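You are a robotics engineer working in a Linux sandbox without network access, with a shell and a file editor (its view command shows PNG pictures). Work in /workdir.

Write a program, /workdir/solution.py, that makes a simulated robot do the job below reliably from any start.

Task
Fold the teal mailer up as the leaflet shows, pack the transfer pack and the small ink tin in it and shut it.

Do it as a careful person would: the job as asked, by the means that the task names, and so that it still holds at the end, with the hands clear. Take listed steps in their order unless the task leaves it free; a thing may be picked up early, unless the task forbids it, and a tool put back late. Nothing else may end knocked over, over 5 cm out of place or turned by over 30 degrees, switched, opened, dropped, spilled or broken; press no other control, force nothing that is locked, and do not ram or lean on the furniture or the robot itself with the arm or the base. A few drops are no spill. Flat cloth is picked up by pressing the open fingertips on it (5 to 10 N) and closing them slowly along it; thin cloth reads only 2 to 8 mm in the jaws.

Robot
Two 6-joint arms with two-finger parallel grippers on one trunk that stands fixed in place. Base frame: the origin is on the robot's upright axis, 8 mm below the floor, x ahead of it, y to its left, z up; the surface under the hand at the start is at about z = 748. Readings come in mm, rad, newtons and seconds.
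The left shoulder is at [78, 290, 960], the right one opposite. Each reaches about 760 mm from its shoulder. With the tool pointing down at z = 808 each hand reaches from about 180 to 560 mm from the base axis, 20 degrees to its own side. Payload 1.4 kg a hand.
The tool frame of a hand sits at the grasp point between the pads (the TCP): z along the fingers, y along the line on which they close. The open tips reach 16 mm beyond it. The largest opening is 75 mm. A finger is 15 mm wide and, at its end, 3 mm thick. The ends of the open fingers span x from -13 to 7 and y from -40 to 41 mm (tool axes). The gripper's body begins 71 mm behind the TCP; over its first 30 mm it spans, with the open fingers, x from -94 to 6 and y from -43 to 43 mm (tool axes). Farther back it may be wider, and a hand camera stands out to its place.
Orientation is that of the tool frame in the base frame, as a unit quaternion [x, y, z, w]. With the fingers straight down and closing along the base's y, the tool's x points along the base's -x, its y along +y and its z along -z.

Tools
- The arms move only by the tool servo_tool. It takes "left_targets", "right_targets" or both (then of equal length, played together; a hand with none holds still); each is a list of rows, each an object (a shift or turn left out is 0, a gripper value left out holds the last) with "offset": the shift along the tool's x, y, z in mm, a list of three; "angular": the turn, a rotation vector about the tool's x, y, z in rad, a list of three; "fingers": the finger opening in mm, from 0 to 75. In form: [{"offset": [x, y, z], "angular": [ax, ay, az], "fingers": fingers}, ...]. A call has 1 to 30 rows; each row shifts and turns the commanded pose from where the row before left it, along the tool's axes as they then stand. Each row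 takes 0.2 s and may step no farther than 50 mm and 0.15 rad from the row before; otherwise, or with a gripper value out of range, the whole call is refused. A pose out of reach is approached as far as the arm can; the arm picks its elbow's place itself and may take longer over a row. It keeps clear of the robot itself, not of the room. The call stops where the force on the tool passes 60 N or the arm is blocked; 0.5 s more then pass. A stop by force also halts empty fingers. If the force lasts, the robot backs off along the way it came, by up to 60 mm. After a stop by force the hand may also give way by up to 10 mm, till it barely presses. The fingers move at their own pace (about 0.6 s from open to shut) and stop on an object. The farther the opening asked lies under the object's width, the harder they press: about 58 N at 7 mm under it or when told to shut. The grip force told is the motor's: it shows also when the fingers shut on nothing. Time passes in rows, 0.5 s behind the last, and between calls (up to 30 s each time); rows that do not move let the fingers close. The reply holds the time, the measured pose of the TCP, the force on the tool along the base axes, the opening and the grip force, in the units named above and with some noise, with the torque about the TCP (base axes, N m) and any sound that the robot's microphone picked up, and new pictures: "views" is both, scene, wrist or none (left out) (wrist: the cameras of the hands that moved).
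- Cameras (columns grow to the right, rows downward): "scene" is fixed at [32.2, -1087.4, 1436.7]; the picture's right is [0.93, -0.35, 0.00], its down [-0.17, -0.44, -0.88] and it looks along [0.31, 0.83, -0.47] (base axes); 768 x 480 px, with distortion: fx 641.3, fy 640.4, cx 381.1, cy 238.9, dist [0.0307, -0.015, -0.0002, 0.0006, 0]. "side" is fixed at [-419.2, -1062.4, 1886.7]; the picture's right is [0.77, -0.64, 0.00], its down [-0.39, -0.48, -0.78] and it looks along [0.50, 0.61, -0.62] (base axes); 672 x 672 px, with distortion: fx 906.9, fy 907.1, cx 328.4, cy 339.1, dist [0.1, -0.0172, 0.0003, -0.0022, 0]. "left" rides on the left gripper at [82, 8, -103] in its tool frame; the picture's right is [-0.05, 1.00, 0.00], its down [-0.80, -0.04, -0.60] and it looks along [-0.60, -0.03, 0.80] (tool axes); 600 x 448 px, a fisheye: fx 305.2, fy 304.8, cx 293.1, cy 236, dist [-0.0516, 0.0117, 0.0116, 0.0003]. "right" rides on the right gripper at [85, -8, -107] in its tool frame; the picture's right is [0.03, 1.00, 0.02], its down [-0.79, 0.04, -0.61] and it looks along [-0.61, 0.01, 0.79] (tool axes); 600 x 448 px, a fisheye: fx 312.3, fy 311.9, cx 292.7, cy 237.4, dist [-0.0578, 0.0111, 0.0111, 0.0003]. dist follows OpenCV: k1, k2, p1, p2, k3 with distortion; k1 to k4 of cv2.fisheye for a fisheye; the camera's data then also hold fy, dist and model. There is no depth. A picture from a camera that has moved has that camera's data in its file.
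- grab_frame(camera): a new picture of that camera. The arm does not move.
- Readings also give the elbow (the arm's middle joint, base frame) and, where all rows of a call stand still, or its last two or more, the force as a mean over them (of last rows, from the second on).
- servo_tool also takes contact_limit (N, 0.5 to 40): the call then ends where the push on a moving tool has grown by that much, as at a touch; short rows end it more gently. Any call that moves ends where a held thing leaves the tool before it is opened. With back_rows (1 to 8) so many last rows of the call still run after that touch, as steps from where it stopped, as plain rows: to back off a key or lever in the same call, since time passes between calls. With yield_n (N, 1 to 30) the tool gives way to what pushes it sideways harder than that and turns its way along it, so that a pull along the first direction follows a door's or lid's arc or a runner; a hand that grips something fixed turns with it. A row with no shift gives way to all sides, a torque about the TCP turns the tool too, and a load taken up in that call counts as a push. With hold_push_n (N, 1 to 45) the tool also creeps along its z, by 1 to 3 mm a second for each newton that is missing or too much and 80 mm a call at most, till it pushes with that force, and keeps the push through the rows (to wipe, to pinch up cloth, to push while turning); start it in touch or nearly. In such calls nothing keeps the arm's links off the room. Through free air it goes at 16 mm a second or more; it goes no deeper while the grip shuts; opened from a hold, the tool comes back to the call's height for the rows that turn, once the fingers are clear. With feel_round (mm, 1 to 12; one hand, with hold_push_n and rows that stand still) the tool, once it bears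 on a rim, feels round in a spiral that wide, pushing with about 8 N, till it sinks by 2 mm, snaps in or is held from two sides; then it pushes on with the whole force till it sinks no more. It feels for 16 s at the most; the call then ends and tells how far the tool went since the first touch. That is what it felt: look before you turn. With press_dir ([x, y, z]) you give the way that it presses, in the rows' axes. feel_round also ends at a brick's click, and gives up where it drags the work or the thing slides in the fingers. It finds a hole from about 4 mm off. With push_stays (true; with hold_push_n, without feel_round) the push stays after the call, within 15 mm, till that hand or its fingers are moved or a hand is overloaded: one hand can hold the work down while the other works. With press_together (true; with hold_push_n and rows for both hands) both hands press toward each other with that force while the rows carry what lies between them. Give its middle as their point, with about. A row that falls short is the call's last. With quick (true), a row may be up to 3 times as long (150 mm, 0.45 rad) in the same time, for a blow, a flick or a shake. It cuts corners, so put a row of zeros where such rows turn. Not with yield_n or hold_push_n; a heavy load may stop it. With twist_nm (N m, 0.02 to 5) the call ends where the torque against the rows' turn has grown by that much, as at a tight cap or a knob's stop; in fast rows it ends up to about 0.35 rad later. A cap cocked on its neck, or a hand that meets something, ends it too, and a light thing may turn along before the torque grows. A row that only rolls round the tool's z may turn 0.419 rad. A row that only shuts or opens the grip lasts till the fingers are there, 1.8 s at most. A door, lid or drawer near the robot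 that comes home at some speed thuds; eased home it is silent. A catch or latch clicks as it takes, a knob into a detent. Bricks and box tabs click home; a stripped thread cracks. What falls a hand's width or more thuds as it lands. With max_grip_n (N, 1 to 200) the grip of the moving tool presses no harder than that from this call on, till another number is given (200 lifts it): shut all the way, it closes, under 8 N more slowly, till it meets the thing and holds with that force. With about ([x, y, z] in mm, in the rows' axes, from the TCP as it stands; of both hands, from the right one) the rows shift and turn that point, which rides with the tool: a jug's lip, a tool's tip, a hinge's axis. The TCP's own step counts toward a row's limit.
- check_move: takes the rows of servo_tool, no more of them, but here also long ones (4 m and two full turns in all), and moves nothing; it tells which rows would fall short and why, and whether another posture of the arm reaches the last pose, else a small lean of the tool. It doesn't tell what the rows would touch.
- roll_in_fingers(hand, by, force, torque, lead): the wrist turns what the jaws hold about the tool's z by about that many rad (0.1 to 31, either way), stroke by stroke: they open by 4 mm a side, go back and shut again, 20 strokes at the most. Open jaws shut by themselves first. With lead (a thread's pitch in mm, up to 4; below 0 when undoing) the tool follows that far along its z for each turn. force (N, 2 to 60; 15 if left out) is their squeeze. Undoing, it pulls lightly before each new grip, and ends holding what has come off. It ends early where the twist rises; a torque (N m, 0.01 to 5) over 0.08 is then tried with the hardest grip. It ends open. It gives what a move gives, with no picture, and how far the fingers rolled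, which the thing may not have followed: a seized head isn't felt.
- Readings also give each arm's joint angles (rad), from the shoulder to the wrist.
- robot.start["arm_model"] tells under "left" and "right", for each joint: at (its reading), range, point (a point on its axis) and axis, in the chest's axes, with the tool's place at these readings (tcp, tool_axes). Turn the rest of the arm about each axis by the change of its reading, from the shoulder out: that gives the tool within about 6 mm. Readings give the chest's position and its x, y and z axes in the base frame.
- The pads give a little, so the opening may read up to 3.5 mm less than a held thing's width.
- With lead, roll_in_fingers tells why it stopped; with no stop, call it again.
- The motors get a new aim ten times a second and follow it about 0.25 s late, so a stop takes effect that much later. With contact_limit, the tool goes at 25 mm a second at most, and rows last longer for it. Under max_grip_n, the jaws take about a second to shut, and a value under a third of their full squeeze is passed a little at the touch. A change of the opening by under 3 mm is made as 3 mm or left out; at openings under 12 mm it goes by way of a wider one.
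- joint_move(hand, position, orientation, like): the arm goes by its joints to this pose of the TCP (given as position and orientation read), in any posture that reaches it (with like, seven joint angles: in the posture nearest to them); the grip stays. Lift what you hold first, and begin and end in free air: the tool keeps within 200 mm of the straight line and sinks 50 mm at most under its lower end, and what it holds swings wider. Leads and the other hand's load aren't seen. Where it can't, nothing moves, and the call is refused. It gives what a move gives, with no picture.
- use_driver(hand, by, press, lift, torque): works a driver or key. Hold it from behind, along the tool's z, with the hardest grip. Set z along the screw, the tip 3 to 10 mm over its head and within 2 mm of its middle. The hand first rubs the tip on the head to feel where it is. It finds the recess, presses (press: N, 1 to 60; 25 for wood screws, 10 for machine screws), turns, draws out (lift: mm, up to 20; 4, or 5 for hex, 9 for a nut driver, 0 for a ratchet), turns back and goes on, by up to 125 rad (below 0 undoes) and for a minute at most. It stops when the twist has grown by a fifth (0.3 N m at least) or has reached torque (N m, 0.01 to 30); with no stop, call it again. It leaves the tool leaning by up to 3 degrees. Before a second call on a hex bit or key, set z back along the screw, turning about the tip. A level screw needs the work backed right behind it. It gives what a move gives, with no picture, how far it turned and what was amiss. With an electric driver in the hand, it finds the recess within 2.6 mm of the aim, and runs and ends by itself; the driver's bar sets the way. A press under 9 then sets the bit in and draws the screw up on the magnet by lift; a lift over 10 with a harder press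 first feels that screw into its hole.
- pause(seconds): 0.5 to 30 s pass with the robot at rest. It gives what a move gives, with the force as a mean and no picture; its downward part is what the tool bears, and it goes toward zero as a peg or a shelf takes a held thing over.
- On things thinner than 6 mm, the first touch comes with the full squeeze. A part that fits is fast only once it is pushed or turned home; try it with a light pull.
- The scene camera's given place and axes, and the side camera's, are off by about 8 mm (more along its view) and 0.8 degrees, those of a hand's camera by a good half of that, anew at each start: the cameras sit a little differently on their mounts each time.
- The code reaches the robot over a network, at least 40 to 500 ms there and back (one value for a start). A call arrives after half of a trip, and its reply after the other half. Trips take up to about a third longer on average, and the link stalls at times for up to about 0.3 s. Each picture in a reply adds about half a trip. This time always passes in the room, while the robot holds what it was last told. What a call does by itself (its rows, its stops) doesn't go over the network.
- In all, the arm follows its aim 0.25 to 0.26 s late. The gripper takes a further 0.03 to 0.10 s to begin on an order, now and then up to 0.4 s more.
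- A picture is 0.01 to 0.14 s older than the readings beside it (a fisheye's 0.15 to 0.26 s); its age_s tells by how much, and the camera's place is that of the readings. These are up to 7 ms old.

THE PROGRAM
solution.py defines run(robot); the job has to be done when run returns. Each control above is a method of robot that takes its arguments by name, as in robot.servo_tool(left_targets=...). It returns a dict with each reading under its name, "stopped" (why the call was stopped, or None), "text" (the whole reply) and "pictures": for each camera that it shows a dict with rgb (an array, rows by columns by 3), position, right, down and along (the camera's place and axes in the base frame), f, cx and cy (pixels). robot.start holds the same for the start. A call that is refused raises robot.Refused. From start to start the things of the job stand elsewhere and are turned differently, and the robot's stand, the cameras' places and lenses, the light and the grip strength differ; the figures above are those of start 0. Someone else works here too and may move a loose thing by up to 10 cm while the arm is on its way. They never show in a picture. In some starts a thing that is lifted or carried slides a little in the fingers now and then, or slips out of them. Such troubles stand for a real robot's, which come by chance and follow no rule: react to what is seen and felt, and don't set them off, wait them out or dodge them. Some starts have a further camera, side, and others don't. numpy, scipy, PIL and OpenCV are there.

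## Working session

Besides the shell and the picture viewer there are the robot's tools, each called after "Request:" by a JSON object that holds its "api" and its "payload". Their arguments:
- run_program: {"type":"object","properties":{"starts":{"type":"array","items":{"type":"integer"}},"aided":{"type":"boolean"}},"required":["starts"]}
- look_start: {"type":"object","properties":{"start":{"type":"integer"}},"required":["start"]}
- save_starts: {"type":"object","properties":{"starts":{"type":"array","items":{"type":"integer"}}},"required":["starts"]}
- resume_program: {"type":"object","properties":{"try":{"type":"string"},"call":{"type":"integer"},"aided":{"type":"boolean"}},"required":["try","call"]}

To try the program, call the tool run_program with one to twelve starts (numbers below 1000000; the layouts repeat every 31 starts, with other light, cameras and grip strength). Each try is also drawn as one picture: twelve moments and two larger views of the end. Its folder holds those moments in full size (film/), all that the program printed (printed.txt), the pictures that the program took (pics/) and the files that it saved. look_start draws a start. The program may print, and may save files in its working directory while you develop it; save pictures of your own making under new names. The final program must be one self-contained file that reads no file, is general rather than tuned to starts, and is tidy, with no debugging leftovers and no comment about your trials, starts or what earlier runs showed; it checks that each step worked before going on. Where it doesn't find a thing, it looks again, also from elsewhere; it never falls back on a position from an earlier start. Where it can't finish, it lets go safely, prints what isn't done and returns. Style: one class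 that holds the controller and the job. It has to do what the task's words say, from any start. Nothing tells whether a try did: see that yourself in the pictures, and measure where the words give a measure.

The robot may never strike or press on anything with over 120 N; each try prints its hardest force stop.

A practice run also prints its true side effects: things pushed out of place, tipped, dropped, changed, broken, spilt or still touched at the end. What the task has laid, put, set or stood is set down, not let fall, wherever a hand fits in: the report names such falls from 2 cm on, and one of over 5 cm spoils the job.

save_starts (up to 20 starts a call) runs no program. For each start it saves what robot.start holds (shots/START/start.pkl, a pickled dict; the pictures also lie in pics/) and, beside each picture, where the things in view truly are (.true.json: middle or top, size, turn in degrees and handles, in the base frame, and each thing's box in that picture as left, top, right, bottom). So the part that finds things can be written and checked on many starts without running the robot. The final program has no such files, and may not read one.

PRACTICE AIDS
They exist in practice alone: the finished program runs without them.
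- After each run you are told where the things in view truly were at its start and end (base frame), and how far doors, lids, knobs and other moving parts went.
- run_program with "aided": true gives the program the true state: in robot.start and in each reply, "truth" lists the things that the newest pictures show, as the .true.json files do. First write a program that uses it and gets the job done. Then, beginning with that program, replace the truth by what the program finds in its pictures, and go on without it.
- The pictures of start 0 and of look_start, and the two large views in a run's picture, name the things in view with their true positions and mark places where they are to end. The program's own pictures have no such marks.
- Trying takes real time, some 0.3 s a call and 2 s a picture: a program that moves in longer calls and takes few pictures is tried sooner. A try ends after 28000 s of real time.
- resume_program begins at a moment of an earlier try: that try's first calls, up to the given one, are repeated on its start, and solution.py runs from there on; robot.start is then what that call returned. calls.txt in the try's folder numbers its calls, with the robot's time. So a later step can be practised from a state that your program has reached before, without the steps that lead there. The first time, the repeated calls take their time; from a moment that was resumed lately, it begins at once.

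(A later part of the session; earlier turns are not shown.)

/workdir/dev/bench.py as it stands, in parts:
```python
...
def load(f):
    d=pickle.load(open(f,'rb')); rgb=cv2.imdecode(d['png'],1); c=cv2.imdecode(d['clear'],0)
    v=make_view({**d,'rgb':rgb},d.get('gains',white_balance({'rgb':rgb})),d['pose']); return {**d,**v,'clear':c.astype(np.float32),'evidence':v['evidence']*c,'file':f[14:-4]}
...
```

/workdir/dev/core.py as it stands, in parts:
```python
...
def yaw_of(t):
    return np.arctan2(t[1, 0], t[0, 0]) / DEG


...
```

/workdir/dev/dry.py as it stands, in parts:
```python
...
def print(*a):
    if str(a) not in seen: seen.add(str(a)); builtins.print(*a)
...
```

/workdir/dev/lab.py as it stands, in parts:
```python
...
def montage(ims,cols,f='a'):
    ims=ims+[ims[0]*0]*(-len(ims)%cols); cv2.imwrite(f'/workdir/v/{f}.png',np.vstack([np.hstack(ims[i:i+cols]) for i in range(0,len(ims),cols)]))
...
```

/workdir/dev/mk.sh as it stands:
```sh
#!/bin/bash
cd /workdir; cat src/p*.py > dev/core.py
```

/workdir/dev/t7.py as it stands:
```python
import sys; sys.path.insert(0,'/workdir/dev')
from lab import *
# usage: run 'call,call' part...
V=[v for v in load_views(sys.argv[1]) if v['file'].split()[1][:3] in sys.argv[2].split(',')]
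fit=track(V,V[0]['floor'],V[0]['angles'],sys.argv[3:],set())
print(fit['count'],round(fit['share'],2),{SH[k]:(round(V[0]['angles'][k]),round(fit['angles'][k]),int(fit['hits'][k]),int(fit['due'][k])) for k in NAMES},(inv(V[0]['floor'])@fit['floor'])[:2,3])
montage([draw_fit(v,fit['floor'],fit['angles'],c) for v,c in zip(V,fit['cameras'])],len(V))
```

Request:
{"api": "run_program", "payload": {"starts": [40,46,50,52,54,56,57], "aided": true}}

```text
start 40: the program ran to its end; ended at 956 s after 533 calls; force stops 0; side effects: none; picture: runs/144_start40/film.png
truly, at the start (base frame, mm): teal mailer middle [436.0, 75.0, 742.0], turned 167.0 degrees; transfer pack middle [453.0, 284.0, 750.0], turned 33.0 degrees; teal mailer inside top [435.0, 71.0, 744.0], turned 167.0 degrees; small ink tin middle [438.0, -354.0, 749.0], turned -6.0 degrees; teal mailer right front ear middle [332.0, 192.0, 742.0], turned to -0.0 degrees (shut 90.0, open 0.0); teal mailer front wall middle [457.0, 165.0, 742.0], turned to 0.0 degrees (shut 90.0, open 0.0); teal mailer right outer wall middle [304.0, 105.0, 742.0], turned to 0.0 degrees (shut 90.0, open 0.0); teal mailer right wall top middle [271.0, 112.0, 742.0], turned to 0.0 degrees (shut 90.0, open 0.0); teal mailer right inner wall middle [237.0, 120.0, 742.0], turned to 0.0 degrees (shut 90.0, open 0.0); teal mailer right back ear middle [291.0, 14.0, 742.0], turned to 0.0 degrees (shut 90.0, open 0.0); teal mailer back wall middle [415.0, -16.0, 742.0], turned to -0.0 degrees (shut 90.0, open 0.0); teal mailer left front ear middle [581.0, 135.0, 742.0], turned to -0.0 degrees (shut 90.0, open 0.0); teal mailer left outer wall middle [568.0, 44.0, 742.0], turned to 0.0 degrees (shut 90.0, open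 0.0); teal mailer left wall top middle [602.0, 37.0, 742.0], turned to 0.0 degrees (shut 90.0, open 0.0); teal mailer left back ear middle [540.0, -43.0, 742.0], turned to 0.0 degrees (shut 90.0, open 0.0); teal mailer right lid wing middle [282.0, -80.0, 742.0], turned to 0.0 degrees (shut 90.0, open 0.0)
truly, at the end (base frame, mm): teal mailer middle [408.0, -2.0, 742.0], turned -92.0 degrees; transfer pack middle [410.0, 27.0, 753.0], turned -93.0 degrees; teal mailer inside top [412.0, -2.0, 744.0], turned -92.0 degrees; small ink tin middle [404.0, -56.0, 752.0], turned 90.0 degrees; teal mailer right wall top middle [405.0, -102.0, 805.0], turned to 88.4 degrees (shut 90.0, open 0.0); teal mailer left wall top middle [412.0, 98.0, 805.0], turned to 89.4 degrees (shut 90.0, open 0.0); teal mailer right front ear middle [370.0, -101.0, 773.0], turned to 89.5 degrees (shut 90.0, open 0.0); teal mailer left front ear middle [377.0, 99.0, 773.0], turned to 89.5 degrees (shut 90.0, open 0.0); teal mailer right outer wall middle [405.0, -105.0, 774.0], turned to 89.6 degrees (shut 90.0, open 0.0); teal mailer right lid wing middle [405.0, -94.0, 780.0], turned to 89.1 degrees (shut 90.0, open 0.0); teal mailer left outer wall middle [412.0, 102.0, 774.0], turned to 89.6 degrees (shut 90.0, open 0.0); teal mailer right inner wall middle [405.0, -98.0, 774.0], turned to 90.9 degrees (shut 90.0, open 0.0); teal mailer left lid wing middle [412.0, 91.0, 780.0], turned to 89.1 degrees (shut 90.0, open 0.0); teal mailer left inner wall middle [412.0, 95.0, 774.0], turned to 90.0 degrees (shut 90.0, open 0.0); teal mailer right back ear middle [438.0, -103.0, 772.0], turned to 89.6 degrees (shut 90.0, open 0.0); teal mailer left back ear middle [445.0, 97.0, 772.0], turned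 to 89.6 degrees (shut 90.0, open 0.0)
truly, parts that move: teal mailer right front ear turns from 90 (shut) to 0 (open) degrees: -0 at the start, -78.9 to 162.3 on the way, 89.5 at the end; teal mailer front wall turns from 90 (shut) to 0 (open) degrees: 0 at the start, 0 to 161.9 on the way, 89.2 at the end; teal mailer right outer wall turns from 90 (shut) to 0 (open) degrees: 0 at the start, 0 to 90.4 on the way, 89.6 at the end; teal mailer right wall top turns from 90 (shut) to 0 (open) degrees: 0 at the start, 0 to 89.5 on the way, 88.4 at the end; teal mailer right inner wall turns from 90 (shut) to 0 (open) degrees: 0 at the start, 0 to 119.6 on the way, 90.9 at the end; teal mailer right back ear turns from 90 (shut) to 0 (open) degrees: 0 at the start, 0 to 172 on the way, 89.6 at the end; teal mailer back wall turns from 90 (shut) to 0 (open) degrees: -0 at the start, -0 to 92.2 on the way, 91.2 at the end; teal mailer left front ear turns from 90 (shut) to 0 (open) degrees: -0 at the start, -78.9 to 161.7 on the way, 89.5 at the end
The mailer is folded, packed and shut.

start 46: the program ran to its end; ended at 953 s after 541 calls; force stops 0; side effects: none; picture: runs/144_start46/film.png
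truly, at the start (base frame, mm): teal mailer middle [477.0, -197.0, 743.0], turned 61.0 degrees; transfer pack middle [359.0, 434.0, 751.0], turned 127.0 degrees; teal mailer inside top [474.0, -195.0, 745.0], turned 61.0 degrees; small ink tin middle [537.0, -493.0, 751.0], turned -179.0 degrees; teal mailer left back ear middle [335.0, -263.0, 743.0], turned to 0.0 degrees (shut 90.0, open 0.0); teal mailer left lid wing middle [259.0, -207.0, 743.0], turned to 0.0 degrees (shut 90.0, open 0.0); teal mailer left outer wall middle [412.0, -315.0, 743.0], turned to 0.0 degrees (shut 90.0, open 0.0); teal mailer left wall top middle [395.0, -345.0, 743.0], turned to 0.0 degrees (shut 90.0, open 0.0); teal mailer back wall middle [396.0, -151.0, 743.0], turned to -0.0 degrees (shut 90.0, open 0.0); teal mailer left inner wall middle [378.0, -375.0, 743.0], turned to 0.0 degrees (shut 90.0, open 0.0); teal mailer lid middle [317.0, -107.0, 743.0], turned to -0.0 degrees (shut 90.0, open 0.0); teal mailer left front ear middle [495.0, -353.0, 743.0], turned to -0.0 degrees (shut 90.0, open 0.0); teal mailer tuck flap middle [240.0, -64.0, 743.0], turned to -0.0 degrees (shut 90.0, open 0.0); teal mailer front wall middle [558.0, -242.0, 743.0], turned to 0.0 degrees (shut 90.0, open 0.0); teal mailer right back ear middle [460.0, -41.0, 743.0], turned to 0.0 degrees (shut 90.0, open 0.0); teal mailer right lid wing middle [372.0, -6.0, 743.0], turned to 0.0 degrees (shut 90.0, open 0.0)
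truly, at the end (base frame, mm): teal mailer middle [414.0, 1.0, 743.0], turned -90.0 degrees; transfer pack middle [413.0, 33.0, 754.0], turned 90.0 degrees; teal mailer inside top [418.0, 1.0, 745.0], turned -90.0 degrees; small ink tin middle [410.0, -56.0, 754.0], turned -64.0 degrees; teal mailer right wall top middle [414.0, -99.0, 806.0], turned to 88.4 degrees (shut 90.0, open 0.0); teal mailer left wall top middle [413.0, 101.0, 806.0], turned to 90.2 degrees (shut 90.0, open 0.0); teal mailer right front ear middle [380.0, -99.0, 774.0], turned to 89.5 degrees (shut 90.0, open 0.0); teal mailer right outer wall middle [414.0, -103.0, 775.0], turned to 89.6 degrees (shut 90.0, open 0.0); teal mailer right lid wing middle [415.0, -91.0, 780.0], turned to 89.1 degrees (shut 90.0, open 0.0); teal mailer left front ear middle [378.0, 101.0, 774.0], turned to 89.5 degrees (shut 90.0, open 0.0); teal mailer right inner wall middle [414.0, -95.0, 775.0], turned to 91.0 degrees (shut 90.0, open 0.0); teal mailer left outer wall middle [413.0, 104.0, 775.0], turned to 89.6 degrees (shut 90.0, open 0.0); teal mailer left lid wing middle [413.0, 91.0, 780.0], turned to 94.4 degrees (shut 90.0, open 0.0); teal mailer left inner wall middle [413.0, 97.0, 775.0], turned to 89.2 degrees (shut 90.0, open 0.0); teal mailer right back ear middle [448.0, -99.0, 773.0], turned to 89.6 degrees (shut 90.0, open 0.0); teal mailer left back ear middle [446.0, 101.0, 773.0], turned to 89.6 degrees (shut 90.0, open 0.0)
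truly, parts that move: teal mailer left back ear turns from 90 (shut) to 0 (open) degrees: 0 at the start, 0 to 172 on the way, 89.6 at the end; teal mailer left lid wing turns from 90 (shut) to 0 (open) degrees: 0 at the start, 0 to 172 on the way, 94.4 at the end; teal mailer left outer wall turns from 90 (shut) to 0 (open) degrees: 0 at the start, 0 to 90.4 on the way, 89.6 at the end; teal mailer left wall top turns from 90 (shut) to 0 (open) degrees: 0 at the start, 0 to 90.2 on the way, 90.2 at the end; teal mailer back wall turns from 90 (shut) to 0 (open) degrees: -0 at the start, -0 to 92.2 on the way, 91 at the end; teal mailer left inner wall turns from 90 (shut) to 0 (open) degrees: 0 at the start, 0 to 107.7 on the way, 89.2 at the end; teal mailer lid turns from 90 (shut) to 0 (open) degrees: -0 at the start, -43.6 to 91.2 on the way, 91.2 at the end; teal mailer left front ear turns from 90 (shut) to 0 (open) degrees: -0 at the start, -78.8 to 161.1 on the way, 89.5 at the end
The mailer is folded, packed and shut.

start 50: the program ran to its end; ended at 1003 s after 577 calls; force stops 0; side effects: none; picture: runs/144_start50/film.png
truly, at the start (base frame, mm): teal mailer middle [359.0, 18.0, 741.0], turned 146.0 degrees; transfer pack middle [373.0, 394.0, 749.0], turned 103.0 degrees; teal mailer inside top [357.0, 14.0, 743.0], turned 146.0 degrees; small ink tin middle [520.0, -194.0, 749.0], turned 138.0 degrees; teal mailer right front ear middle [304.0, 165.0, 741.0], turned to -0.0 degrees (shut 90.0, open 0.0); teal mailer front wall middle [411.0, 95.0, 741.0], turned to 0.0 degrees (shut 90.0, open 0.0); teal mailer right outer wall middle [247.0, 92.0, 741.0], turned to 0.0 degrees (shut 90.0, open 0.0); teal mailer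 right wall top middle [218.0, 112.0, 741.0], turned to 0.0 degrees (shut 90.0, open 0.0); teal mailer right inner wall middle [189.0, 131.0, 741.0], turned to 0.0 degrees (shut 90.0, open 0.0); teal mailer right back ear middle [202.0, 12.0, 741.0], turned to 0.0 degrees (shut 90.0, open 0.0); teal mailer left front ear middle [516.0, 23.0, 741.0], turned to -0.0 degrees (shut 90.0, open 0.0); teal mailer back wall middle [307.0, -60.0, 741.0], turned to -0.0 degrees (shut 90.0, open 0.0); teal mailer left outer wall middle [472.0, -57.0, 741.0], turned to 0.0 degrees (shut 90.0, open 0.0); teal mailer left lid wing middle [352.0, -201.0, 741.0], turned to 0.0 degrees (shut 90.0, open 0.0); teal mailer left wall top middle [501.0, -77.0, 741.0], turned to 0.0 degrees (shut 90.0, open 0.0); teal mailer tuck flap middle [208.0, -209.0, 741.0], turned to -0.0 degrees (shut 90.0, open 0.0)
truly, at the end (base frame, mm): teal mailer middle [423.0, -30.0, 741.0], turned -88.0 degrees; transfer pack middle [418.0, -3.0, 752.0], turned 92.0 degrees; teal mailer inside top [427.0, -30.0, 743.0], turned -88.0 degrees; small ink tin middle [424.0, -86.0, 752.0], turned -142.0 degrees; teal mailer right wall top middle [427.0, -130.0, 804.0], turned to 88.5 degrees (shut 90.0, open 0.0); teal mailer right front ear middle [392.0, -132.0, 772.0], turned to 89.5 degrees (shut 90.0, open 0.0); teal mailer right outer wall middle [427.0, -134.0, 773.0], turned to 89.6 degrees (shut 90.0, open 0.0); teal mailer right lid wing middle [427.0, -123.0, 778.0], turned to 89.1 degrees (shut 90.0, open 0.0); teal mailer right inner wall middle [426.0, -127.0, 773.0], turned to 90.8 degrees (shut 90.0, open 0.0); teal mailer left wall top middle [420.0, 70.0, 804.0], turned to 90.8 degrees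 (shut 90.0, open 0.0); teal mailer right back ear middle [460.0, -129.0, 771.0], turned to 89.6 degrees (shut 90.0, open 0.0); teal mailer left front ear middle [385.0, 69.0, 772.0], turned to 89.5 degrees (shut 90.0, open 0.0); teal mailer left outer wall middle [420.0, 73.0, 773.0], turned to 89.6 degrees (shut 90.0, open 0.0); teal mailer left lid wing middle [421.0, 60.0, 778.0], turned to 93.2 degrees (shut 90.0, open 0.0); teal mailer left inner wall middle [420.0, 66.0, 773.0], turned to 88.6 degrees (shut 90.0, open 0.0); teal mailer lid middle [424.0, -30.0, 802.0], turned to 91.3 degrees (shut 90.0, open 0.0)
truly, parts that move: teal mailer right front ear turns from 90 (shut) to 0 (open) degrees: -0 at the start, -78.9 to 161.6 on the way, 89.5 at the end; teal mailer front wall turns from 90 (shut) to 0 (open) degrees: 0 at the start, 0 to 161.9 on the way, 89.4 at the end; teal mailer right outer wall turns from 90 (shut) to 0 (open) degrees: 0 at the start, 0 to 90.4 on the way, 89.6 at the end; teal mailer right wall top turns from 90 (shut) to 0 (open) degrees: 0 at the start, 0 to 89.9 on the way, 88.5 at the end; teal mailer right inner wall turns from 90 (shut) to 0 (open) degrees: 0 at the start, 0 to 118.3 on the way, 90.8 at the end; teal mailer right back ear turns from 90 (shut) to 0 (open) degrees: 0 at the start, 0 to 172 on the way, 89.6 at the end; teal mailer left front ear turns from 90 (shut) to 0 (open) degrees: -0 at the start, -78.9 to 161.4 on the way, 89.5 at the end; teal mailer back wall turns from 90 (shut) to 0 (open) degrees: -0 at the start, -0 to 92.1 on the way, 90.9 at the end
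The mailer is folded, packed and shut.

start 52: the program ran to its end; ended at 865 s after 513 calls; force stops 0; side effects: none; picture: runs/144_start52/film.png
truly, at the start (base frame, mm): teal mailer middle [361.0, 62.0, 744.0], turned -112.0 degrees; transfer pack middle [441.0, 485.0, 751.0], turned 160.0 degrees; teal mailer inside top [364.0, 60.0, 745.0], turned -112.0 degrees; small ink tin middle [376.0, -254.0, 752.0], turned -18.0 degrees; teal mailer right front ear middle [228.0, -21.0, 744.0], turned to -0.0 degrees (shut 90.0, open 0.0); teal mailer right outer wall middle [309.0, -63.0, 744.0], turned to 0.0 degrees (shut 90.0, open 0.0); teal mailer right wall top middle [296.0, -95.0, 744.0], turned to 0.0 degrees (shut 90.0, open 0.0); teal mailer right inner wall middle [283.0, -127.0, 744.0], turned to 0.0 degrees (shut 90.0, open 0.0); teal mailer right back ear middle [397.0, -91.0, 744.0], turned to 0.0 degrees (shut 90.0, open 0.0); teal mailer front wall middle [275.0, 97.0, 744.0], turned to 0.0 degrees (shut 90.0, open 0.0); teal mailer left front ear middle [324.0, 214.0, 744.0], turned to -0.0 degrees (shut 90.0, open 0.0); teal mailer back wall middle [447.0, 27.0, 744.0], turned to -0.0 degrees (shut 90.0, open 0.0); teal mailer left outer wall middle [412.0, 187.0, 744.0], turned to 0.0 degrees (shut 90.0, open 0.0); teal mailer right lid wing middle [488.0, -115.0, 744.0], turned to 0.0 degrees (shut 90.0, open 0.0); teal mailer left wall top middle [425.0, 219.0, 744.0], turned to 0.0 degrees (shut 90.0, open 0.0); teal mailer left inner wall middle [438.0, 251.0, 744.0], turned to 0.0 degrees (shut 90.0, open 0.0)
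truly, at the end (base frame, mm): teal mailer middle [413.0, -8.0, 744.0], turned -88.0 degrees; transfer pack middle [409.0, 18.0, 754.0], turned 91.0 degrees; teal mailer inside top [417.0, -8.0, 745.0], turned -88.0 degrees; small ink tin middle [413.0, -63.0, 755.0], turned 65.0 degrees; teal mailer right wall top middle [416.0, -108.0, 807.0], turned to 89.5 degrees (shut 90.0, open 0.0); teal mailer left wall top middle [410.0, 92.0, 807.0], turned to 89.1 degrees (shut 90.0, open 0.0); teal mailer right front ear middle [382.0, -109.0, 774.0], turned to 89.5 degrees (shut 90.0, open 0.0); teal mailer right outer wall middle [416.0, -111.0, 775.0], turned to 89.6 degrees (shut 90.0, open 0.0); teal mailer right lid wing middle [416.0, -100.0, 781.0], turned to 89.1 degrees (shut 90.0, open 0.0); teal mailer left front ear middle [375.0, 91.0, 774.0], turned to 89.5 degrees (shut 90.0, open 0.0); teal mailer right inner wall middle [416.0, -104.0, 776.0], turned to 89.9 degrees (shut 90.0, open 0.0); teal mailer left outer wall middle [409.0, 96.0, 775.0], turned to 89.6 degrees (shut 90.0, open 0.0); teal mailer left lid wing middle [410.0, 83.0, 781.0], turned to 94.1 degrees (shut 90.0, open 0.0); teal mailer left inner wall middle [410.0, 89.0, 776.0], turned to 90.3 degrees (shut 90.0, open 0.0); teal mailer right back ear middle [450.0, -107.0, 773.0], turned to 89.6 degrees (shut 90.0, open 0.0); teal mailer left back ear middle [443.0, 93.0, 773.0], turned to 89.6 degrees (shut 90.0, open 0.0)
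truly, parts that move: teal mailer right front ear turns from 90 (shut) to 0 (open) degrees: -0 at the start, -78.9 to 161.6 on the way, 89.5 at the end; teal mailer right outer wall turns from 90 (shut) to 0 (open) degrees: 0 at the start, 0 to 90.4 on the way, 89.6 at the end; teal mailer right wall top turns from 90 (shut) to 0 (open) degrees: 0 at the start, 0 to 89.5 on the way, 89.5 at the end; teal mailer right inner wall turns from 90 (shut) to 0 (open) degrees: 0 at the start, 0 to 116.8 on the way, 89.9 at the end; teal mailer right back ear turns from 90 (shut) to 0 (open) degrees: 0 at the start, 0 to 172 on the way, 89.6 at the end; teal mailer front wall turns from 90 (shut) to 0 (open) degrees: 0 at the start, 0 to 161.4 on the way, 89.2 at the end; teal mailer left front ear turns from 90 (shut) to 0 (open) degrees: -0 at the start, -78.9 to 161.4 on the way, 89.5 at the end; teal mailer back wall turns from 90 (shut) to 0 (open) degrees: -0 at the start, -0 to 92 on the way, 91.1 at the end
The mailer is folded, packed and shut.

start 54: the program ran to its end; ended at 984 s after 515 calls; force stops 0; side effects: none; picture: runs/144_start54/film.png
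truly, at the start (base frame, mm): teal mailer middle [471.0, -239.0, 732.0], turned -23.0 degrees; transfer pack middle [561.0, 139.0, 740.0], turned -86.0 degrees; teal mailer inside top [473.0, -235.0, 733.0], turned -23.0 degrees; small ink tin middle [339.0, -465.0, 740.0], turned 103.0 degrees; teal mailer left front ear middle [318.0, -274.0, 732.0], turned to -0.0 degrees (shut 90.0, open 0.0); teal mailer front wall middle [435.0, -324.0, 732.0], turned to 0.0 degrees (shut 90.0, open 0.0); teal mailer left outer wall middle [347.0, -186.0, 732.0], turned to -0.0 degrees (shut 90.0, open 0.0); teal mailer right front ear middle [553.0, -373.0, 732.0], turned to -0.0 degrees (shut 90.0, open 0.0); teal mailer left wall top middle [315.0, -173.0, 732.0], turned to -0.0 degrees (shut 90.0, open 0.0); teal mailer left inner wall middle [283.0, -159.0, 732.0], turned to -0.0 degrees (shut 90.0, open 0.0); teal mailer right outer wall middle [596.0, -291.0, 732.0], turned to 0.0 degrees (shut 90.0, open 0.0); teal mailer left back ear middle [389.0, -105.0, 732.0], turned to 0.0 degrees (shut 90.0, open 0.0); teal mailer back wall middle [507.0, -153.0, 732.0], turned to -0.0 degrees (shut 90.0, open 0.0); teal mailer right wall top middle [628.0, -305.0, 732.0], turned to 0.0 degrees (shut 90.0, open 0.0); teal mailer right inner wall middle [659.0, -318.0, 732.0], turned to 0.0 degrees (shut 90.0, open 0.0); teal mailer right back ear middle [624.0, -204.0, 732.0], turned to 0.0 degrees (shut 90.0, open 0.0)
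truly, at the end (base frame, mm): teal mailer middle [408.0, -12.0, 732.0], turned -96.0 degrees; transfer pack middle [408.0, 15.0, 743.0], turned 84.0 degrees; teal mailer inside top [412.0, -12.0, 733.0], turned -96.0 degrees; small ink tin middle [400.0, -65.0, 743.0], turned -141.0 degrees; teal mailer right wall top middle [398.0, -112.0, 795.0], turned to 89.2 degrees (shut 90.0, open 0.0); teal mailer left wall top middle [417.0, 88.0, 795.0], turned to 89.8 degrees (shut 90.0, open 0.0); teal mailer right front ear middle [364.0, -108.0, 762.0], turned to 89.5 degrees (shut 90.0, open 0.0); teal mailer right outer wall middle [398.0, -115.0, 763.0], turned to 89.6 degrees (shut 90.0, open 0.0); teal mailer right lid wing middle [399.0, -104.0, 769.0], turned to 89.1 degrees (shut 90.0, open 0.0); teal mailer left front ear middle [383.0, 91.0, 762.0], turned to 89.5 degrees (shut 90.0, open 0.0); teal mailer right inner wall middle [398.0, -108.0, 764.0], turned to 90.1 degrees (shut 90.0, open 0.0); teal mailer left outer wall middle [418.0, 91.0, 763.0], turned to 89.6 degrees (shut 90.0, open 0.0); teal mailer left lid wing middle [417.0, 78.0, 769.0], turned to 94.5 degrees (shut 90.0, open 0.0); teal mailer right back ear middle [431.0, -115.0, 761.0], turned to 89.6 degrees (shut 90.0, open 0.0); teal mailer left inner wall middle [417.0, 84.0, 764.0], turned to 89.5 degrees (shut 90.0, open 0.0); teal mailer left back ear middle [451.0, 84.0, 761.0], turned to 89.6 degrees (shut 90.0, open 0.0)
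truly, parts that move: teal mailer left front ear turns from 90 (shut) to 0 (open) degrees: -0 at the start, -72.7 to 161.6 on the way, 89.5 at the end; teal mailer front wall turns from 90 (shut) to 0 (open) degrees: 0 at the start, 0 to 159.6 on the way, 89.2 at the end; teal mailer left outer wall turns from 90 (shut) to 0 (open) degrees: -0 at the start, -0 to 90.4 on the way, 89.6 at the end; teal mailer right front ear turns from 90 (shut) to 0 (open) degrees: -0 at the start, -72.8 to 160.9 on the way, 89.5 at the end; teal mailer left wall top turns from 90 (shut) to 0 (open) degrees: -0 at the start, -0 to 97.8 on the way, 89.8 at the end; teal mailer left inner wall turns from 90 (shut) to 0 (open) degrees: -0 at the start, -0 to 111.3 on the way, 89.5 at the end; teal mailer right outer wall turns from 90 (shut) to 0 (open) degrees: 0 at the start, 0 to 90.4 on the way, 89.6 at the end; teal mailer left back ear turns from 90 (shut) to 0 (open) degrees: 0 at the start, 0 to 172 on the way, 89.6 at the end
The mailer is folded, packed and shut.

start 56: the program ran to its end; ended at 1002 s after 561 calls; force stops 0; side effects: none; picture: runs/144_start56/film.png
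truly, at the start (base frame, mm): teal mailer middle [427.0, -24.0, 745.0], turned -39.0 degrees; transfer pack middle [360.0, 315.0, 752.0], turned 15.0 degrees; teal mailer inside top [429.0, -21.0, 746.0], turned -39.0 degrees; small ink tin middle [235.0, -468.0, 752.0], turned -111.0 degrees; teal mailer left wall top middle [294.0, 82.0, 745.0], turned to 0.0 degrees (shut 90.0, open 0.0); teal mailer left inner wall middle [268.0, 104.0, 745.0], turned to 0.0 degrees (shut 90.0, open 0.0); teal mailer left outer wall middle [322.0, 60.0, 745.0], turned to 0.0 degrees (shut 90.0, open 0.0); teal mailer left front ear middle [270.0, -16.0, 745.0], turned to -0.0 degrees (shut 90.0, open 0.0); teal mailer front wall middle [368.0, -97.0, 745.0], turned to 0.0 degrees (shut 90.0, open 0.0); teal mailer left back ear middle [385.0, 127.0, 745.0], turned to 0.0 degrees (shut 90.0, open 0.0); teal mailer right front ear middle [468.0, -176.0, 745.0], turned to -0.0 degrees (shut 90.0, open 0.0); teal mailer back wall middle [485.0, 48.0, 745.0], turned to -0.0 degrees (shut 90.0, open 0.0); teal mailer left lid wing middle [453.0, 192.0, 745.0], turned to 0.0 degrees (shut 90.0, open 0.0); teal mailer right outer wall middle [532.0, -109.0, 745.0], turned to 0.0 degrees (shut 90.0, open 0.0); teal mailer right wall top middle [559.0, -131.0, 745.0], turned to 0.0 degrees (shut 90.0, open 0.0); teal mailer lid middle [542.0, 119.0, 745.0], turned to -0.0 degrees (shut 90.0, open 0.0)
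truly, at the end (base frame, mm): teal mailer middle [401.0, 3.0, 745.0], turned -93.0 degrees; transfer pack middle [403.0, 33.0, 755.0], turned -93.0 degrees; teal mailer inside top [405.0, 3.0, 746.0], turned -93.0 degrees; small ink tin middle [394.0, -47.0, 755.0], turned 23.0 degrees; teal mailer right wall top middle [397.0, -97.0, 808.0], turned to 88.9 degrees (shut 90.0, open 0.0); teal mailer left wall top middle [406.0, 104.0, 808.0], turned to 89.2 degrees (shut 90.0, open 0.0); teal mailer left front ear middle [372.0, 105.0, 776.0], turned to 89.5 degrees (shut 90.0, open 0.0); teal mailer right front ear middle [362.0, -95.0, 776.0], turned to 89.5 degrees (shut 90.0, open 0.0); teal mailer right outer wall middle [396.0, -100.0, 777.0], turned to 89.6 degrees (shut 90.0, open 0.0); teal mailer left outer wall middle [406.0, 107.0, 777.0], turned to 89.6 degrees (shut 90.0, open 0.0); teal mailer right lid wing middle [397.0, -89.0, 782.0], turned to 89.1 degrees (shut 90.0, open 0.0); teal mailer left lid wing middle [406.0, 96.0, 782.0], turned to 89.1 degrees (shut 90.0, open 0.0); teal mailer right inner wall middle [397.0, -93.0, 777.0], turned to 90.4 degrees (shut 90.0, open 0.0); teal mailer left inner wall middle [406.0, 100.0, 777.0], turned to 90.2 degrees (shut 90.0, open 0.0); teal mailer right back ear middle [430.0, -98.0, 775.0], turned to 89.6 degrees (shut 90.0, open 0.0); teal mailer left back ear middle [440.0, 102.0, 775.0], turned to 89.6 degrees (shut 90.0, open 0.0)
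truly, parts that move: teal mailer left wall top turns from 90 (shut) to 0 (open) degrees: 0 at the start, 0 to 94.4 on the way, 89.2 at the end; teal mailer left inner wall turns from 90 (shut) to 0 (open) degrees: 0 at the start, 0 to 110.6 on the way, 90.2 at the end; teal mailer left outer wall turns from 90 (shut) to 0 (open) degrees: 0 at the start, 0 to 90.4 on the way, 89.6 at the end; teal mailer left front ear turns from 90 (shut) to 0 (open) degrees: -0 at the start, -66.2 to 160.3 on the way, 89.5 at the end; teal mailer front wall turns from 90 (shut) to 0 (open) degrees: 0 at the start, 0 to 158 on the way, 89.2 at the end; teal mailer left back ear turns from 90 (shut) to 0 (open) degrees: 0 at the start, 0 to 172 on the way, 89.6 at the end; teal mailer right front ear turns from 90 (shut) to 0 (open) degrees: -0 at the start, -66.3 to 161.7 on the way, 89.5 at the end; teal mailer back wall turns from 90 (shut) to 0 (open) degrees: -0 at the start, -0 to 91.8 on the way, 91.2 at the end
The mailer is folded, packed and shut.

start 57: the program ran to its end; ended at 1417 s after 715 calls; force stops 0; side effects: order box front is still touched; order box left back ear is still touched; order box right inner is still touched; picture: runs/144_start57/film.png
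truly, at the start (base frame, mm): teal mailer middle [305.0, -17.0, 735.0], turned -81.0 degrees; transfer pack middle [411.0, 226.0, 742.0], turned -10.0 degrees; teal mailer inside top [309.0, -17.0, 736.0], turned -81.0 degrees; small ink tin middle [198.0, -432.0, 743.0], turned 26.0 degrees; teal mailer right inner wall middle [338.0, -219.0, 735.0], turned to 0.0 degrees (shut 90.0, open 0.0); teal mailer right wall top middle [332.0, -185.0, 735.0], turned to 0.0 degrees (shut 90.0, open 0.0); teal mailer right outer wall middle [327.0, -151.0, 735.0], turned to 0.0 degrees (shut 90.0, open 0.0); teal mailer right front ear middle [235.0, -158.0, 735.0], turned to -0.0 degrees (shut 90.0, open 0.0); teal mailer right back ear middle [416.0, -128.0, 735.0], turned to 0.0 degrees (shut 90.0, open 0.0); teal mailer front wall middle [213.0, -32.0, 735.0], turned to 0.0 degrees (shut 90.0, open 0.0); teal mailer right lid wing middle [506.0, -101.0, 735.0], turned to 0.0 degrees (shut 90.0, open 0.0); teal mailer back wall middle [397.0, -2.0, 735.0], turned to -0.0 degrees (shut 90.0, open 0.0); teal mailer left inner wall middle [272.0, 184.0, 735.0], turned to 0.0 degrees (shut 90.0, open 0.0); teal mailer left wall top middle [277.0, 150.0, 735.0], turned to 0.0 degrees (shut 90.0, open 0.0); teal mailer lid middle [487.0, 12.0, 735.0], turned to -0.0 degrees (shut 90.0, open 0.0); teal mailer left outer wall middle [283.0, 116.0, 735.0], turned to 0.0 degrees (shut 90.0, open 0.0)
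truly, at the end (base frame, mm): teal mailer middle [382.0, -18.0, 735.0], turned -85.0 degrees; transfer pack middle [415.0, 348.0, 742.0], turned 8.0 degrees; teal mailer inside top [386.0, -18.0, 737.0], turned -85.0 degrees; small ink tin middle [198.0, -432.0, 743.0], turned 26.0 degrees; teal mailer left back ear middle [426.0, 87.0, 776.0], turned to 88.1 degrees (shut 90.0, open 0.0); teal mailer right back ear middle [445.0, -110.0, 775.0], turned to 95.9 degrees (shut 90.0, open 0.0); teal mailer right lid wing middle [518.0, -102.0, 845.0], turned to 81.6 degrees (shut 90.0, open 0.0); teal mailer right inner wall middle [390.0, -110.0, 808.0], turned to 78.3 degrees (shut 90.0, open 0.0); teal mailer right wall top middle [393.0, -140.0, 799.0], turned to 18.4 degrees (shut 90.0, open 0.0); teal mailer right outer wall middle [392.0, -131.0, 765.0], turned to 72.7 degrees (shut 90.0, open 0.0); teal mailer left lid wing middle [501.0, 85.0, 845.0], turned to 89.8 degrees (shut 90.0, open 0.0); teal mailer left outer wall middle [369.0, 116.0, 736.0], turned to 0.3 degrees (shut 90.0, open 0.0); teal mailer left front ear middle [339.0, 80.0, 766.0], turned to 85.9 degrees (shut 90.0, open 0.0); teal mailer back wall middle [460.0, -11.0, 762.0], turned to 58.5 degrees (shut 90.0, open 0.0); teal mailer left wall top middle [366.0, 151.0, 736.0], turned to 0.1 degrees (shut 90.0, open 0.0); teal mailer right front ear middle [358.0, -122.0, 765.0], turned to 88.6 degrees (shut 90.0, open 0.0)
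truly, parts that move: teal mailer right inner wall turns from 90 (shut) to 0 (open) degrees: 0 at the start, 0 to 111.2 on the way, 78.3 at the end; teal mailer right wall top turns from 90 (shut) to 0 (open) degrees: 0 at the start, 0 to 45.1 on the way, 18.4 at the end; teal mailer right outer wall turns from 90 (shut) to 0 (open) degrees: 0 at the start, -0.4 to 93.2 on the way, 72.7 at the end; teal mailer right front ear turns from 90 (shut) to 0 (open) degrees: -0 at the start, -71.8 to 161.2 on the way, 88.6 at the end; teal mailer right back ear turns from 90 (shut) to 0 (open) degrees: 0 at the start, 0 to 172 on the way, 95.9 at the end; teal mailer front wall turns from 90 (shut) to 0 (open) degrees: 0 at the start, 0 to 159.4 on the way, 77.6 at the end; teal mailer right lid wing turns from 90 (shut) to 0 (open) degrees: 0 at the start, 0 to 172 on the way, 81.6 at the end; teal mailer back wall turns from 90 (shut) to 0 (open) degrees: -0 at the start, -0 to 77.5 on the way, 58.5 at the end
Trying again: a move was cut short (right hand out of reach, approached as far as the arm can: row 4 (row 4: the arm would meet the robot's body; short by 15.0 mm and 0.052 rad)).
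Trying again: a move was cut short (stopped in row 9 (right hand): the arm was blocked; the commanded pose is now the measured one).
Trying again: a move was cut short (stopped in row 9 (right hand): the arm was blocked; the commanded pose is now the measured one).
Trying again: a move was cut short (stopped in row 9 (right hand): the arm was blocked; the commanded pose is now the measured one).
Trying again: the mailer isn't where it was.
SystemError('too many troubles') RuntimeError('a move was cut short (stopped in row 9 (right hand): the arm was blocked; the commanded pose is now the measured one)') [('run', 12), ('run', 1991), ('work', 1984), ('_attempt', 131), ('attempt', 1973), ('_recover', 135)]
```

```bash
cd /workdir && ./T 7
```

```text
## 144_start40 set_aside =[431 72]166 slide21>[390 65]-149 =[405 69]-149 slide20>[396 0]-90 =[394 -2]-91 tabs@38 OFFgap-5.0 
## 144_start46 slide8>[ 427 -122]9 =[ 422 -123]10 slide23>[409 -63]-40 =[414 -60]-41 slide18>[400 0]-90 =[399 -1]-89 OFFr8 OFFgap-4.9 
## 144_start50 set_aside =[344 17]146 slide6>[383 -22]-169 =[370 -36]-175 slide19>[396 -15]-90 =[368 -40]-126 slide20>[396 -15]-90 =[388 -16]-97 slide20>[396 -15]-90 =[388 -19]-95 slide18>[396 -15]-90 =[394 -24]-92 tabs@30 OFFgap-4.8 
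## 144_start52 set_aside =[356 60]-112 slide20>[400 0]-90 =[396 -7]-90 OFFgap-5.5 
## 144_start54 set_aside =[ 472 -233]-22 slide18>[404 0]-90 =[402 -7]-91 OFFgap-4.7 
## 144_start56 set_aside =[423 -29]-39 slide18>[396 0]-90 =[387 -5]-90 @128>bring_back @180>bring_back @258>bring_back tabs@30 @401ERRRw+15 OFFgap-4.4 
## 144_start57 set_aside =[300 -12]-80 slide18>[396 0]-90 =[388 -2]-87 @127>crease L wing @150>bring_back R hand row 4 (row 4: the arm would meet the robot's body; short by 15.0 mm and 0.0 TROUBLE 223 a move was cut short (R hand out of reach, approached as far as the arm can: row 4 (row 4: the arm would meet the robot's body; short by 15.0 mm a ['raise R hand row 1 (row 1: the arm would meet the robot's body; short by 10.0 mm and 0.0 @236>bring_back @246>raise_front R stopped in row 9 (R hand) the arm was blocked; the commanded pose is now the measu tabs@51 TROUBLE 434 a move was cut short (stopped in row 9 (R hand): the arm was blocked; the commanded pose is now the measured one) ['fold_side:1776', 'roll_side:1707', 'se @448>bring_back @458>fold_side R @478 rroll_side @496ERRLbe-77 stopped in row 9 (R hand) the arm was blocked; the commanded pose is now the measu tabs@45 @496 rroll_side TROUBLE 512 a move was cut short (stopped in row 9 (R hand): the arm was blocked; the commanded pose is now the measured one) ['fold_side:1776', 'roll_side:1707', 'se @526>fold_side R stopped in row 9 (R hand) the arm was blocked; the commanded pose is now the measu tabs@51 @546 rroll_side TROUBLE 573 a move was cut short (stopped in row 9 (R hand): the arm was blocked; the commanded pose is now the measured o 
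```

```bash
cd /workdir && cut -c1-230 runs/144_start57/log.txt | sed 's/out of reach, approached as far as the arm can//; s/a move was cut short//; s/the commanded pose is now the measured one//' | head -120
```

```text
set_aside
=[300 -12]-80
slide18>[396   0]-90
=[388  -2]-87
>> calibrate
attempt 104  | box[0 0] yaw-0   
>> crease left wing
hold 109  | box[1 1] yaw0   
attempt 127  | box[0 1] yaw-0   
>> crease left wing
hold 132  | box[0 1] yaw0   
attempt 150  | box[1 1] yaw-0   
>> bring_back
attempt 160  | box[2 0] yaw0   
>> crease right wing
hold 165 Lw=90 | box[1 0] yaw0  ERR Lw+6 
attempt 183  | box[1 1] yaw0   
>> lift_front right
hold 188  | box[2 1] yaw0   
lift_front 195 Rfe=32 | box[0 1] yaw1   
attempt 202 F=23 | box[1 3] yaw1   
>> raise_front right
hold 207  | box[1 1] yaw1   
raise_front 217 F=41 | box[0 1] yaw1   
   KEY right hand  row 4 (row 4: the arm would meet the robot's body; short by 15.0 mm and 0.052 rad)
TROUBLE 223  (right hand : row 4 (row 4: the arm would meet the robot's body; short by 15.0 mm a ['raise_front:1605', 'flatten_ear:1594', 'withdraw:1785']
   KEY right hand  row 1 (row 1: the arm would meet the robot's body; short by 10.0 mm and 0.052 rad)
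find_mailer 232 F=48 Rfe=4 | box[1 3] yaw-0   
find_mailer 236  | box[1 2] yaw-0   
>> bring_back
attempt 246  | box[1 3] yaw0   
>> raise_front right
hold 251  | box[2 3] yaw-0   
attempt 267 F=88 Lfe=-35 Rfe=-35 | box[0 2] yaw0   
>> turn_ear left
hold 272 Rw=96 | box[1 3] yaw1   
attempt 281 Lfe=8 | box[2 2] yaw0   
>> turn_ear left
hold 286  | box[3 2] yaw0   
attempt 295 Lfe=86 | box[2 3] yaw0   
>> turn_ear right
hold 300  | box[1 3] yaw-0   
attempt 309 Rfe=8 | box[1 3] yaw1   
>> turn_ear right
hold 314  | box[0 2] yaw0   
attempt 323 Rfe=86 | box[1 3] yaw1   
>> crease left back ear
hold 328  | box[1 5] yaw1   
attempt 346 Lbe=95 | box[0 3] yaw1   
>> crease right back ear
hold 351  | box[1 3] yaw0   
attempt 369 Rbe=96 | box[2 4] yaw0   
>> fold_side right
fold_side 389 B=49 lid=-8 Lbe=89 Rbe=90 | box[1 2] yaw1   
lift_side
fold_side 407 B=56 | box[2 3] yaw1  ERR F-7 
   KEY stopped in row 9 (right hand) the arm was blocked; 
tabs@51
roll_side
TROUBLE 434  (stopped in row 9 (right hand): the arm was blocked; ) ['fold_side:1776', 'roll_side:1707', 'seat_tabs:1724']
find_mailer 444 B=25 Lbe=95 Rbe=96 Ro=52 Rt=21 Ri=50 | box[0 5] yaw0  ERR B+12 Rbe+9 Rt+8 Ri+17 
find_mailer 448  | box[0 5] yaw0  ERR Rt+19 Ri-20 
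>> bring_back
attempt 458 F=71 | box[2 5] yaw-0  ERR Rt+19 Ri-19 
>> fold_side right
fold_side 478 B=67 lid=-20 Lbe=91 Rbe=87 | box[-1  1] yaw0  ERR Rt+17 Ri-18 
   KEY stopped in row 10 (right hand) the held thing left the tool; 
   KEY stopped in row 1 (right hand) the held thing left the tool; 
roll_side
fold_side 496 B=76 F=76 Lbe=84 Lfe=75 Rfe=81 Ri=66 | box[-20   2] yaw-0  ERR B+9 Lbe-77 Lfe+12 Rfe+8 Rt+43 Ri+18 0.67
   KEY stopped in row 9 (right hand) the arm was blocked; 
tabs@45
roll_side
TROUBLE 512  (stopped in row 9 (right hand): the arm was blocked; ) ['fold_side:1776', 'roll_side:1707', 'seat_tabs:1724']
find_mailer 522 B=33 F=87 Lbe=90 Rbe=96 Rfe=86 Rt=14 | box[2 0] yaw0  ERR B+10 Lfe+11 Rbe-7 Rt+24 
find_mailer 526  | box[1 5] yaw0  ERR Rt+28 Ri-28 
>> fold_side right
fold_side 546 B=53 Rbe=89 Rw=82 | box[-1  2] yaw1  ERR lid+5 Lfe+5 Rt+28 Ri-29 
   KEY stopped in row 9 (right hand) the arm was blocked; 
tabs@51
roll_side
TROUBLE 573  (stopped in row 9 (right hand): the arm was blocked; ) ['fold_side:1776', 'roll_side:1707', 'seat_tabs:1724']
find_mailer 583 B=36 Lbe=95 Rbe=94 | box[-2  6] yaw0  ERR B+9 F-38 Lfe+6 Rt+15 0.79
find_mailer 587  | box[1 6] yaw0  ERR Rt+10 Ri-9 
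>> bring_back
attempt 597 F=72 | box[1 5] yaw-1  ERR Rt+9 Ri-8 
>> fold_side right
fold_side 617 B=62 Lbe=90 Rbe=89 | box[-1  1] yaw0  ERR Rt+10 Ri-10 
tabs@51
roll_side
fold_side LOST 654 B=76 F=78 | box[4 9] yaw2  ERR B+13 F+12 Rt+76 Ri+24 0.56
TROUBLE 654 the mailer isn't where it was ['fold_side:1765', 'look_at_side:1166', 'look:1160', '_measure:107', 'measure:1174']
find_mailer 664 B=32 | box[0 4] yaw1  ERR F-29 Rt+21 Ri-7 0.78
find_mailer 668  | box[1 4] yaw1  ERR Rt+15 Ri-12 
>> fold_side right
fold_side 688 B=54 Lfe=86 | box[-3 -3] yaw2  ERR B+23 lid-27 Lfe-14 Lw+9 Rt+31 Ri-29 
   KEY stopped in row 9 (right hand) the arm was blocked; 
tabs@51
roll_side
TROUBLE 715  (stopped in row 9 (right hand): the arm was blocked; ) ['fold_side:1776', 'roll_side:1707', 'seat_tabs:1724']
```

View /workdir/runs/144_start57/film.png

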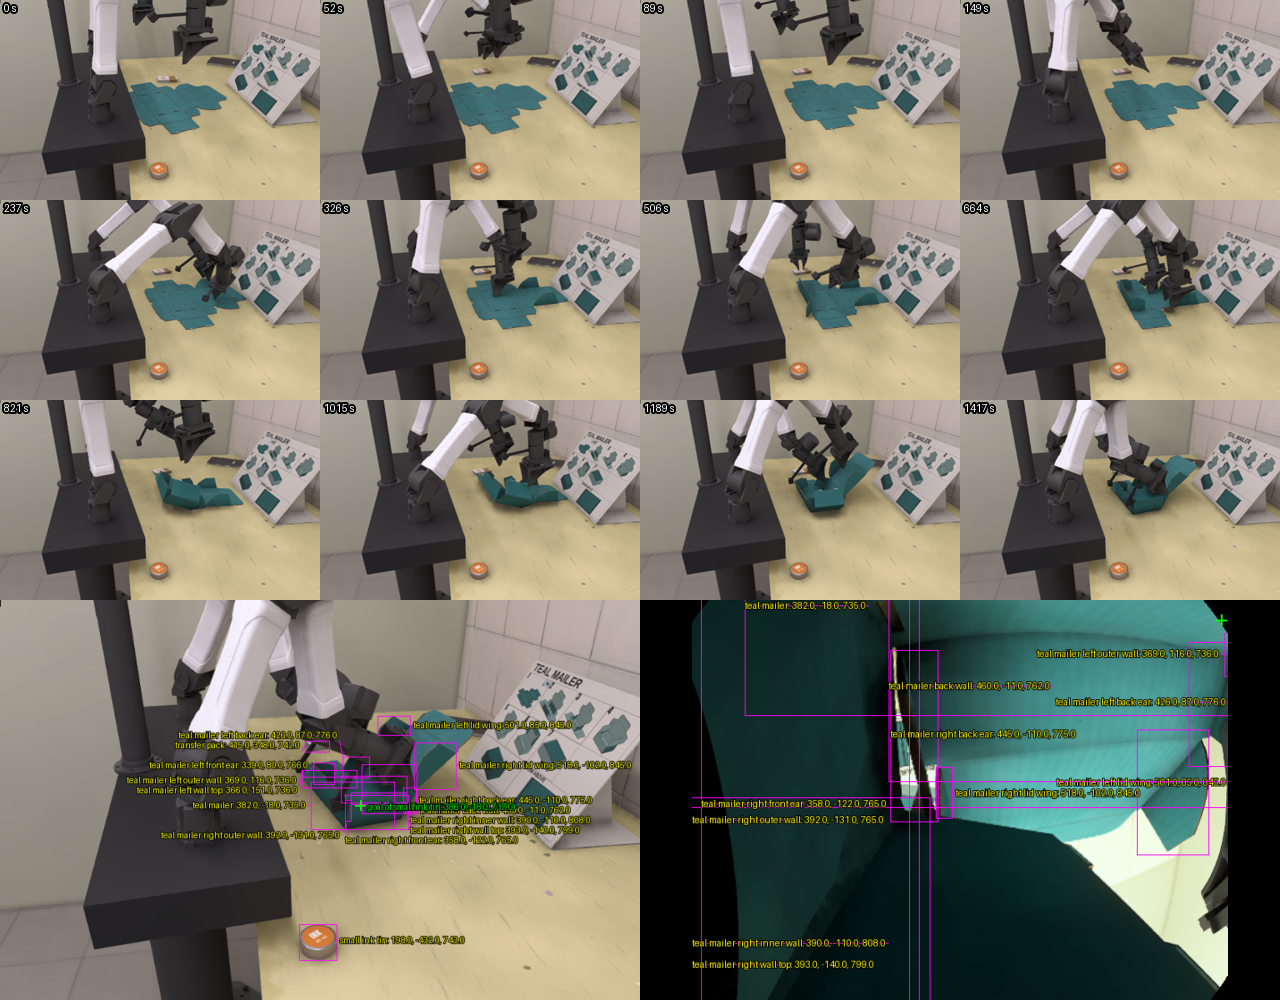

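```bash
cd /workdir && ls runs/144_start57/v3[6-9]* runs/144_start57/v40*; cat dev/multi.sh; sed -n 366,392p runs/144_start57/calls.txt | cut -c1-200; python3 - <<'EOF'
import sys,pickle; sys.path.insert(0,'/workdir/dev')
from lab import *
for c in (104,160,246,369,389,407,448):
    d=pickle.load(open(f'/workdir/runs/144_start57/c{c}.pkl','rb')); print(c,d['floor'][:3,3],round(yaw_of(d['floor'])),d['target'][:2,3],{k:round(v) for k,v in d['angles'].items() if k in('floor','back','lid','tuck')}, d['truth']['teal mailer']['centre'],d['truth']['teal mailer']['tilt'])
EOF
```

```text
runs/144_start57/v368_left.pkl
runs/144_start57/v369_right.pkl
runs/144_start57/v386_right.pkl
runs/144_start57/v389_right.pkl
runs/144_start57/v404_right.pkl
runs/144_start57/v407_right.pkl
#!/bin/bash
# multi.sh "run calls parts;..." : several tracker fits side by side
cd /tmp; rm -f /tmp/part*.png /workdir/v/a.png; i=0
for a in "$@"; do eval python3 /workdir/dev/t7.py $a | sed -E "s/'[A-Za-z]+': \(0, 0, [0-9]+, [0-9]+\),? ?//g; s/[',]//g"; cp /workdir/v/a.png /tmp/part$i.png; i=$((i+1)); done
python3 - <<'P'
import cv2,glob,numpy as np
ims=[x for f in sorted(glob.glob('/tmp/part*.png')) for im in [cv2.imread(f)] for x in np.split(im,im.shape[1]//600,1)]
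c=3 if len(ims)!=4 else 2; c=min(c,len(ims)); ims+=[ims[0]*0]*(-len(ims)%c)
cv2.imwrite('/workdir/v/a.png',np.vstack([np.hstack(ims[i:i+c]) for i in range(0,len(ims),c)]))
P
366 682.2 s servo_tool
367 683.5 s pause
368 683.8 s grab_frame
369 684.3 s grab_frame
370 687.0 s servo_tool
371 688.0 s servo_tool
372 691.0 s servo_tool
373 694.0 s servo_tool
374 696.4 s servo_tool
375 699.6 s servo_tool
376 701.4 s servo_tool
377 703.4 s servo_tool
378 706.4 s servo_tool
379 709.6 s servo_tool
380 712.4 s servo_tool
381 713.9 s servo_tool
382 717.1 s servo_tool
383 718.5 s servo_tool
384 720.7 s servo_tool
385 722.0 s pause
386 722.2 s grab_frame
387 724.6 s servo_tool
388 725.9 s pause
389 726.2 s grab_frame
390 729.0 s servo_tool
391 732.2 s servo_tool
392 733.6 s servo_tool
104 [386.1  -0.1 738.4] -87 [396.   0.] {'floor': 0, 'back': 0, 'lid': 0, 'tuck': 0} [392.0, -8.0, 735.0] 0
160 [390.6   4.  738.4] -90 [396.   0.] {'floor': 0, 'back': 0, 'lid': 0, 'tuck': 0} [396.0, -6.0, 735.0] 0
246 [390.3   1.5 738.4] -91 [396.   0.] {'floor': 0, 'back': 0, 'lid': 0, 'tuck': 0} [399.0, -8.0, 735.0] 0
369 [388.6   2.3 738.4] -92 [396.   0.] {'floor': 0, 'back': 0, 'lid': 0, 'tuck': 0} [398.0, -8.0, 735.0] 0
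389 [372.5  -1.4 738.4] -91 [396.   0.] {'floor': 0, 'back': 50, 'lid': -10, 'tuck': 0} [380.0, -10.0, 735.0] 0
407 [372.3  -1.6 738.4] -90 [396.   0.] {'floor': 0, 'back': 55, 'lid': -8, 'tuck': 0} [381.0, -11.0, 735.0] 0
448 [359.9   8.  738.4] -96 [396.   0.] {'floor': 20, 'back': 28, 'lid': -14, 'tuck': 0} [371.0, 0.0, 756.0] 20
```

```bash
cd /workdir && python3 - <<'EOF'
import sys,pickle,glob; sys.path.insert(0,'/workdir/dev')
from lab import *
ims=[]
for f in ('v369_right','v386_right','v389_right'):
    d=pickle.load(open(f'/workdir/runs/144_start57/{f}.pkl','rb')); ims.append(cv2.imdecode(d['png'],1)[...,::-1].copy())
fs=sorted(glob.glob('/workdir/runs/144_start57/film/*')); print(fs)
for k in (8,9,10):
    im=cv2.imread(fs[k]); h,w=im.shape[:2]; ims.append(cv2.resize(im[int(h*.1):int(h*.75),int(w*.38):int(w*.92)],(600,448)))
montage(ims,3)
EOF
```

```text
['/workdir/runs/144_start57/film/00_0s.png', '/workdir/runs/144_start57/film/01_52s.png', '/workdir/runs/144_start57/film/02_89s.png', '/workdir/runs/144_start57/film/03_149s.png', '/workdir/runs/144_start57/film/04_237s.png', '/workdir/runs/144_start57/film/05_326s.png', '/workdir/runs/144_start57/film/06_506s.png', '/workdir/runs/144_start57/film/07_664s.png', '/workdir/runs/144_start57/film/08_821s.png', '/workdir/runs/144_start57/film/09_1015s.png', '/workdir/runs/144_start57/film/10_1189s.png', '/workdir/runs/144_start57/film/11_1417s.png']
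```

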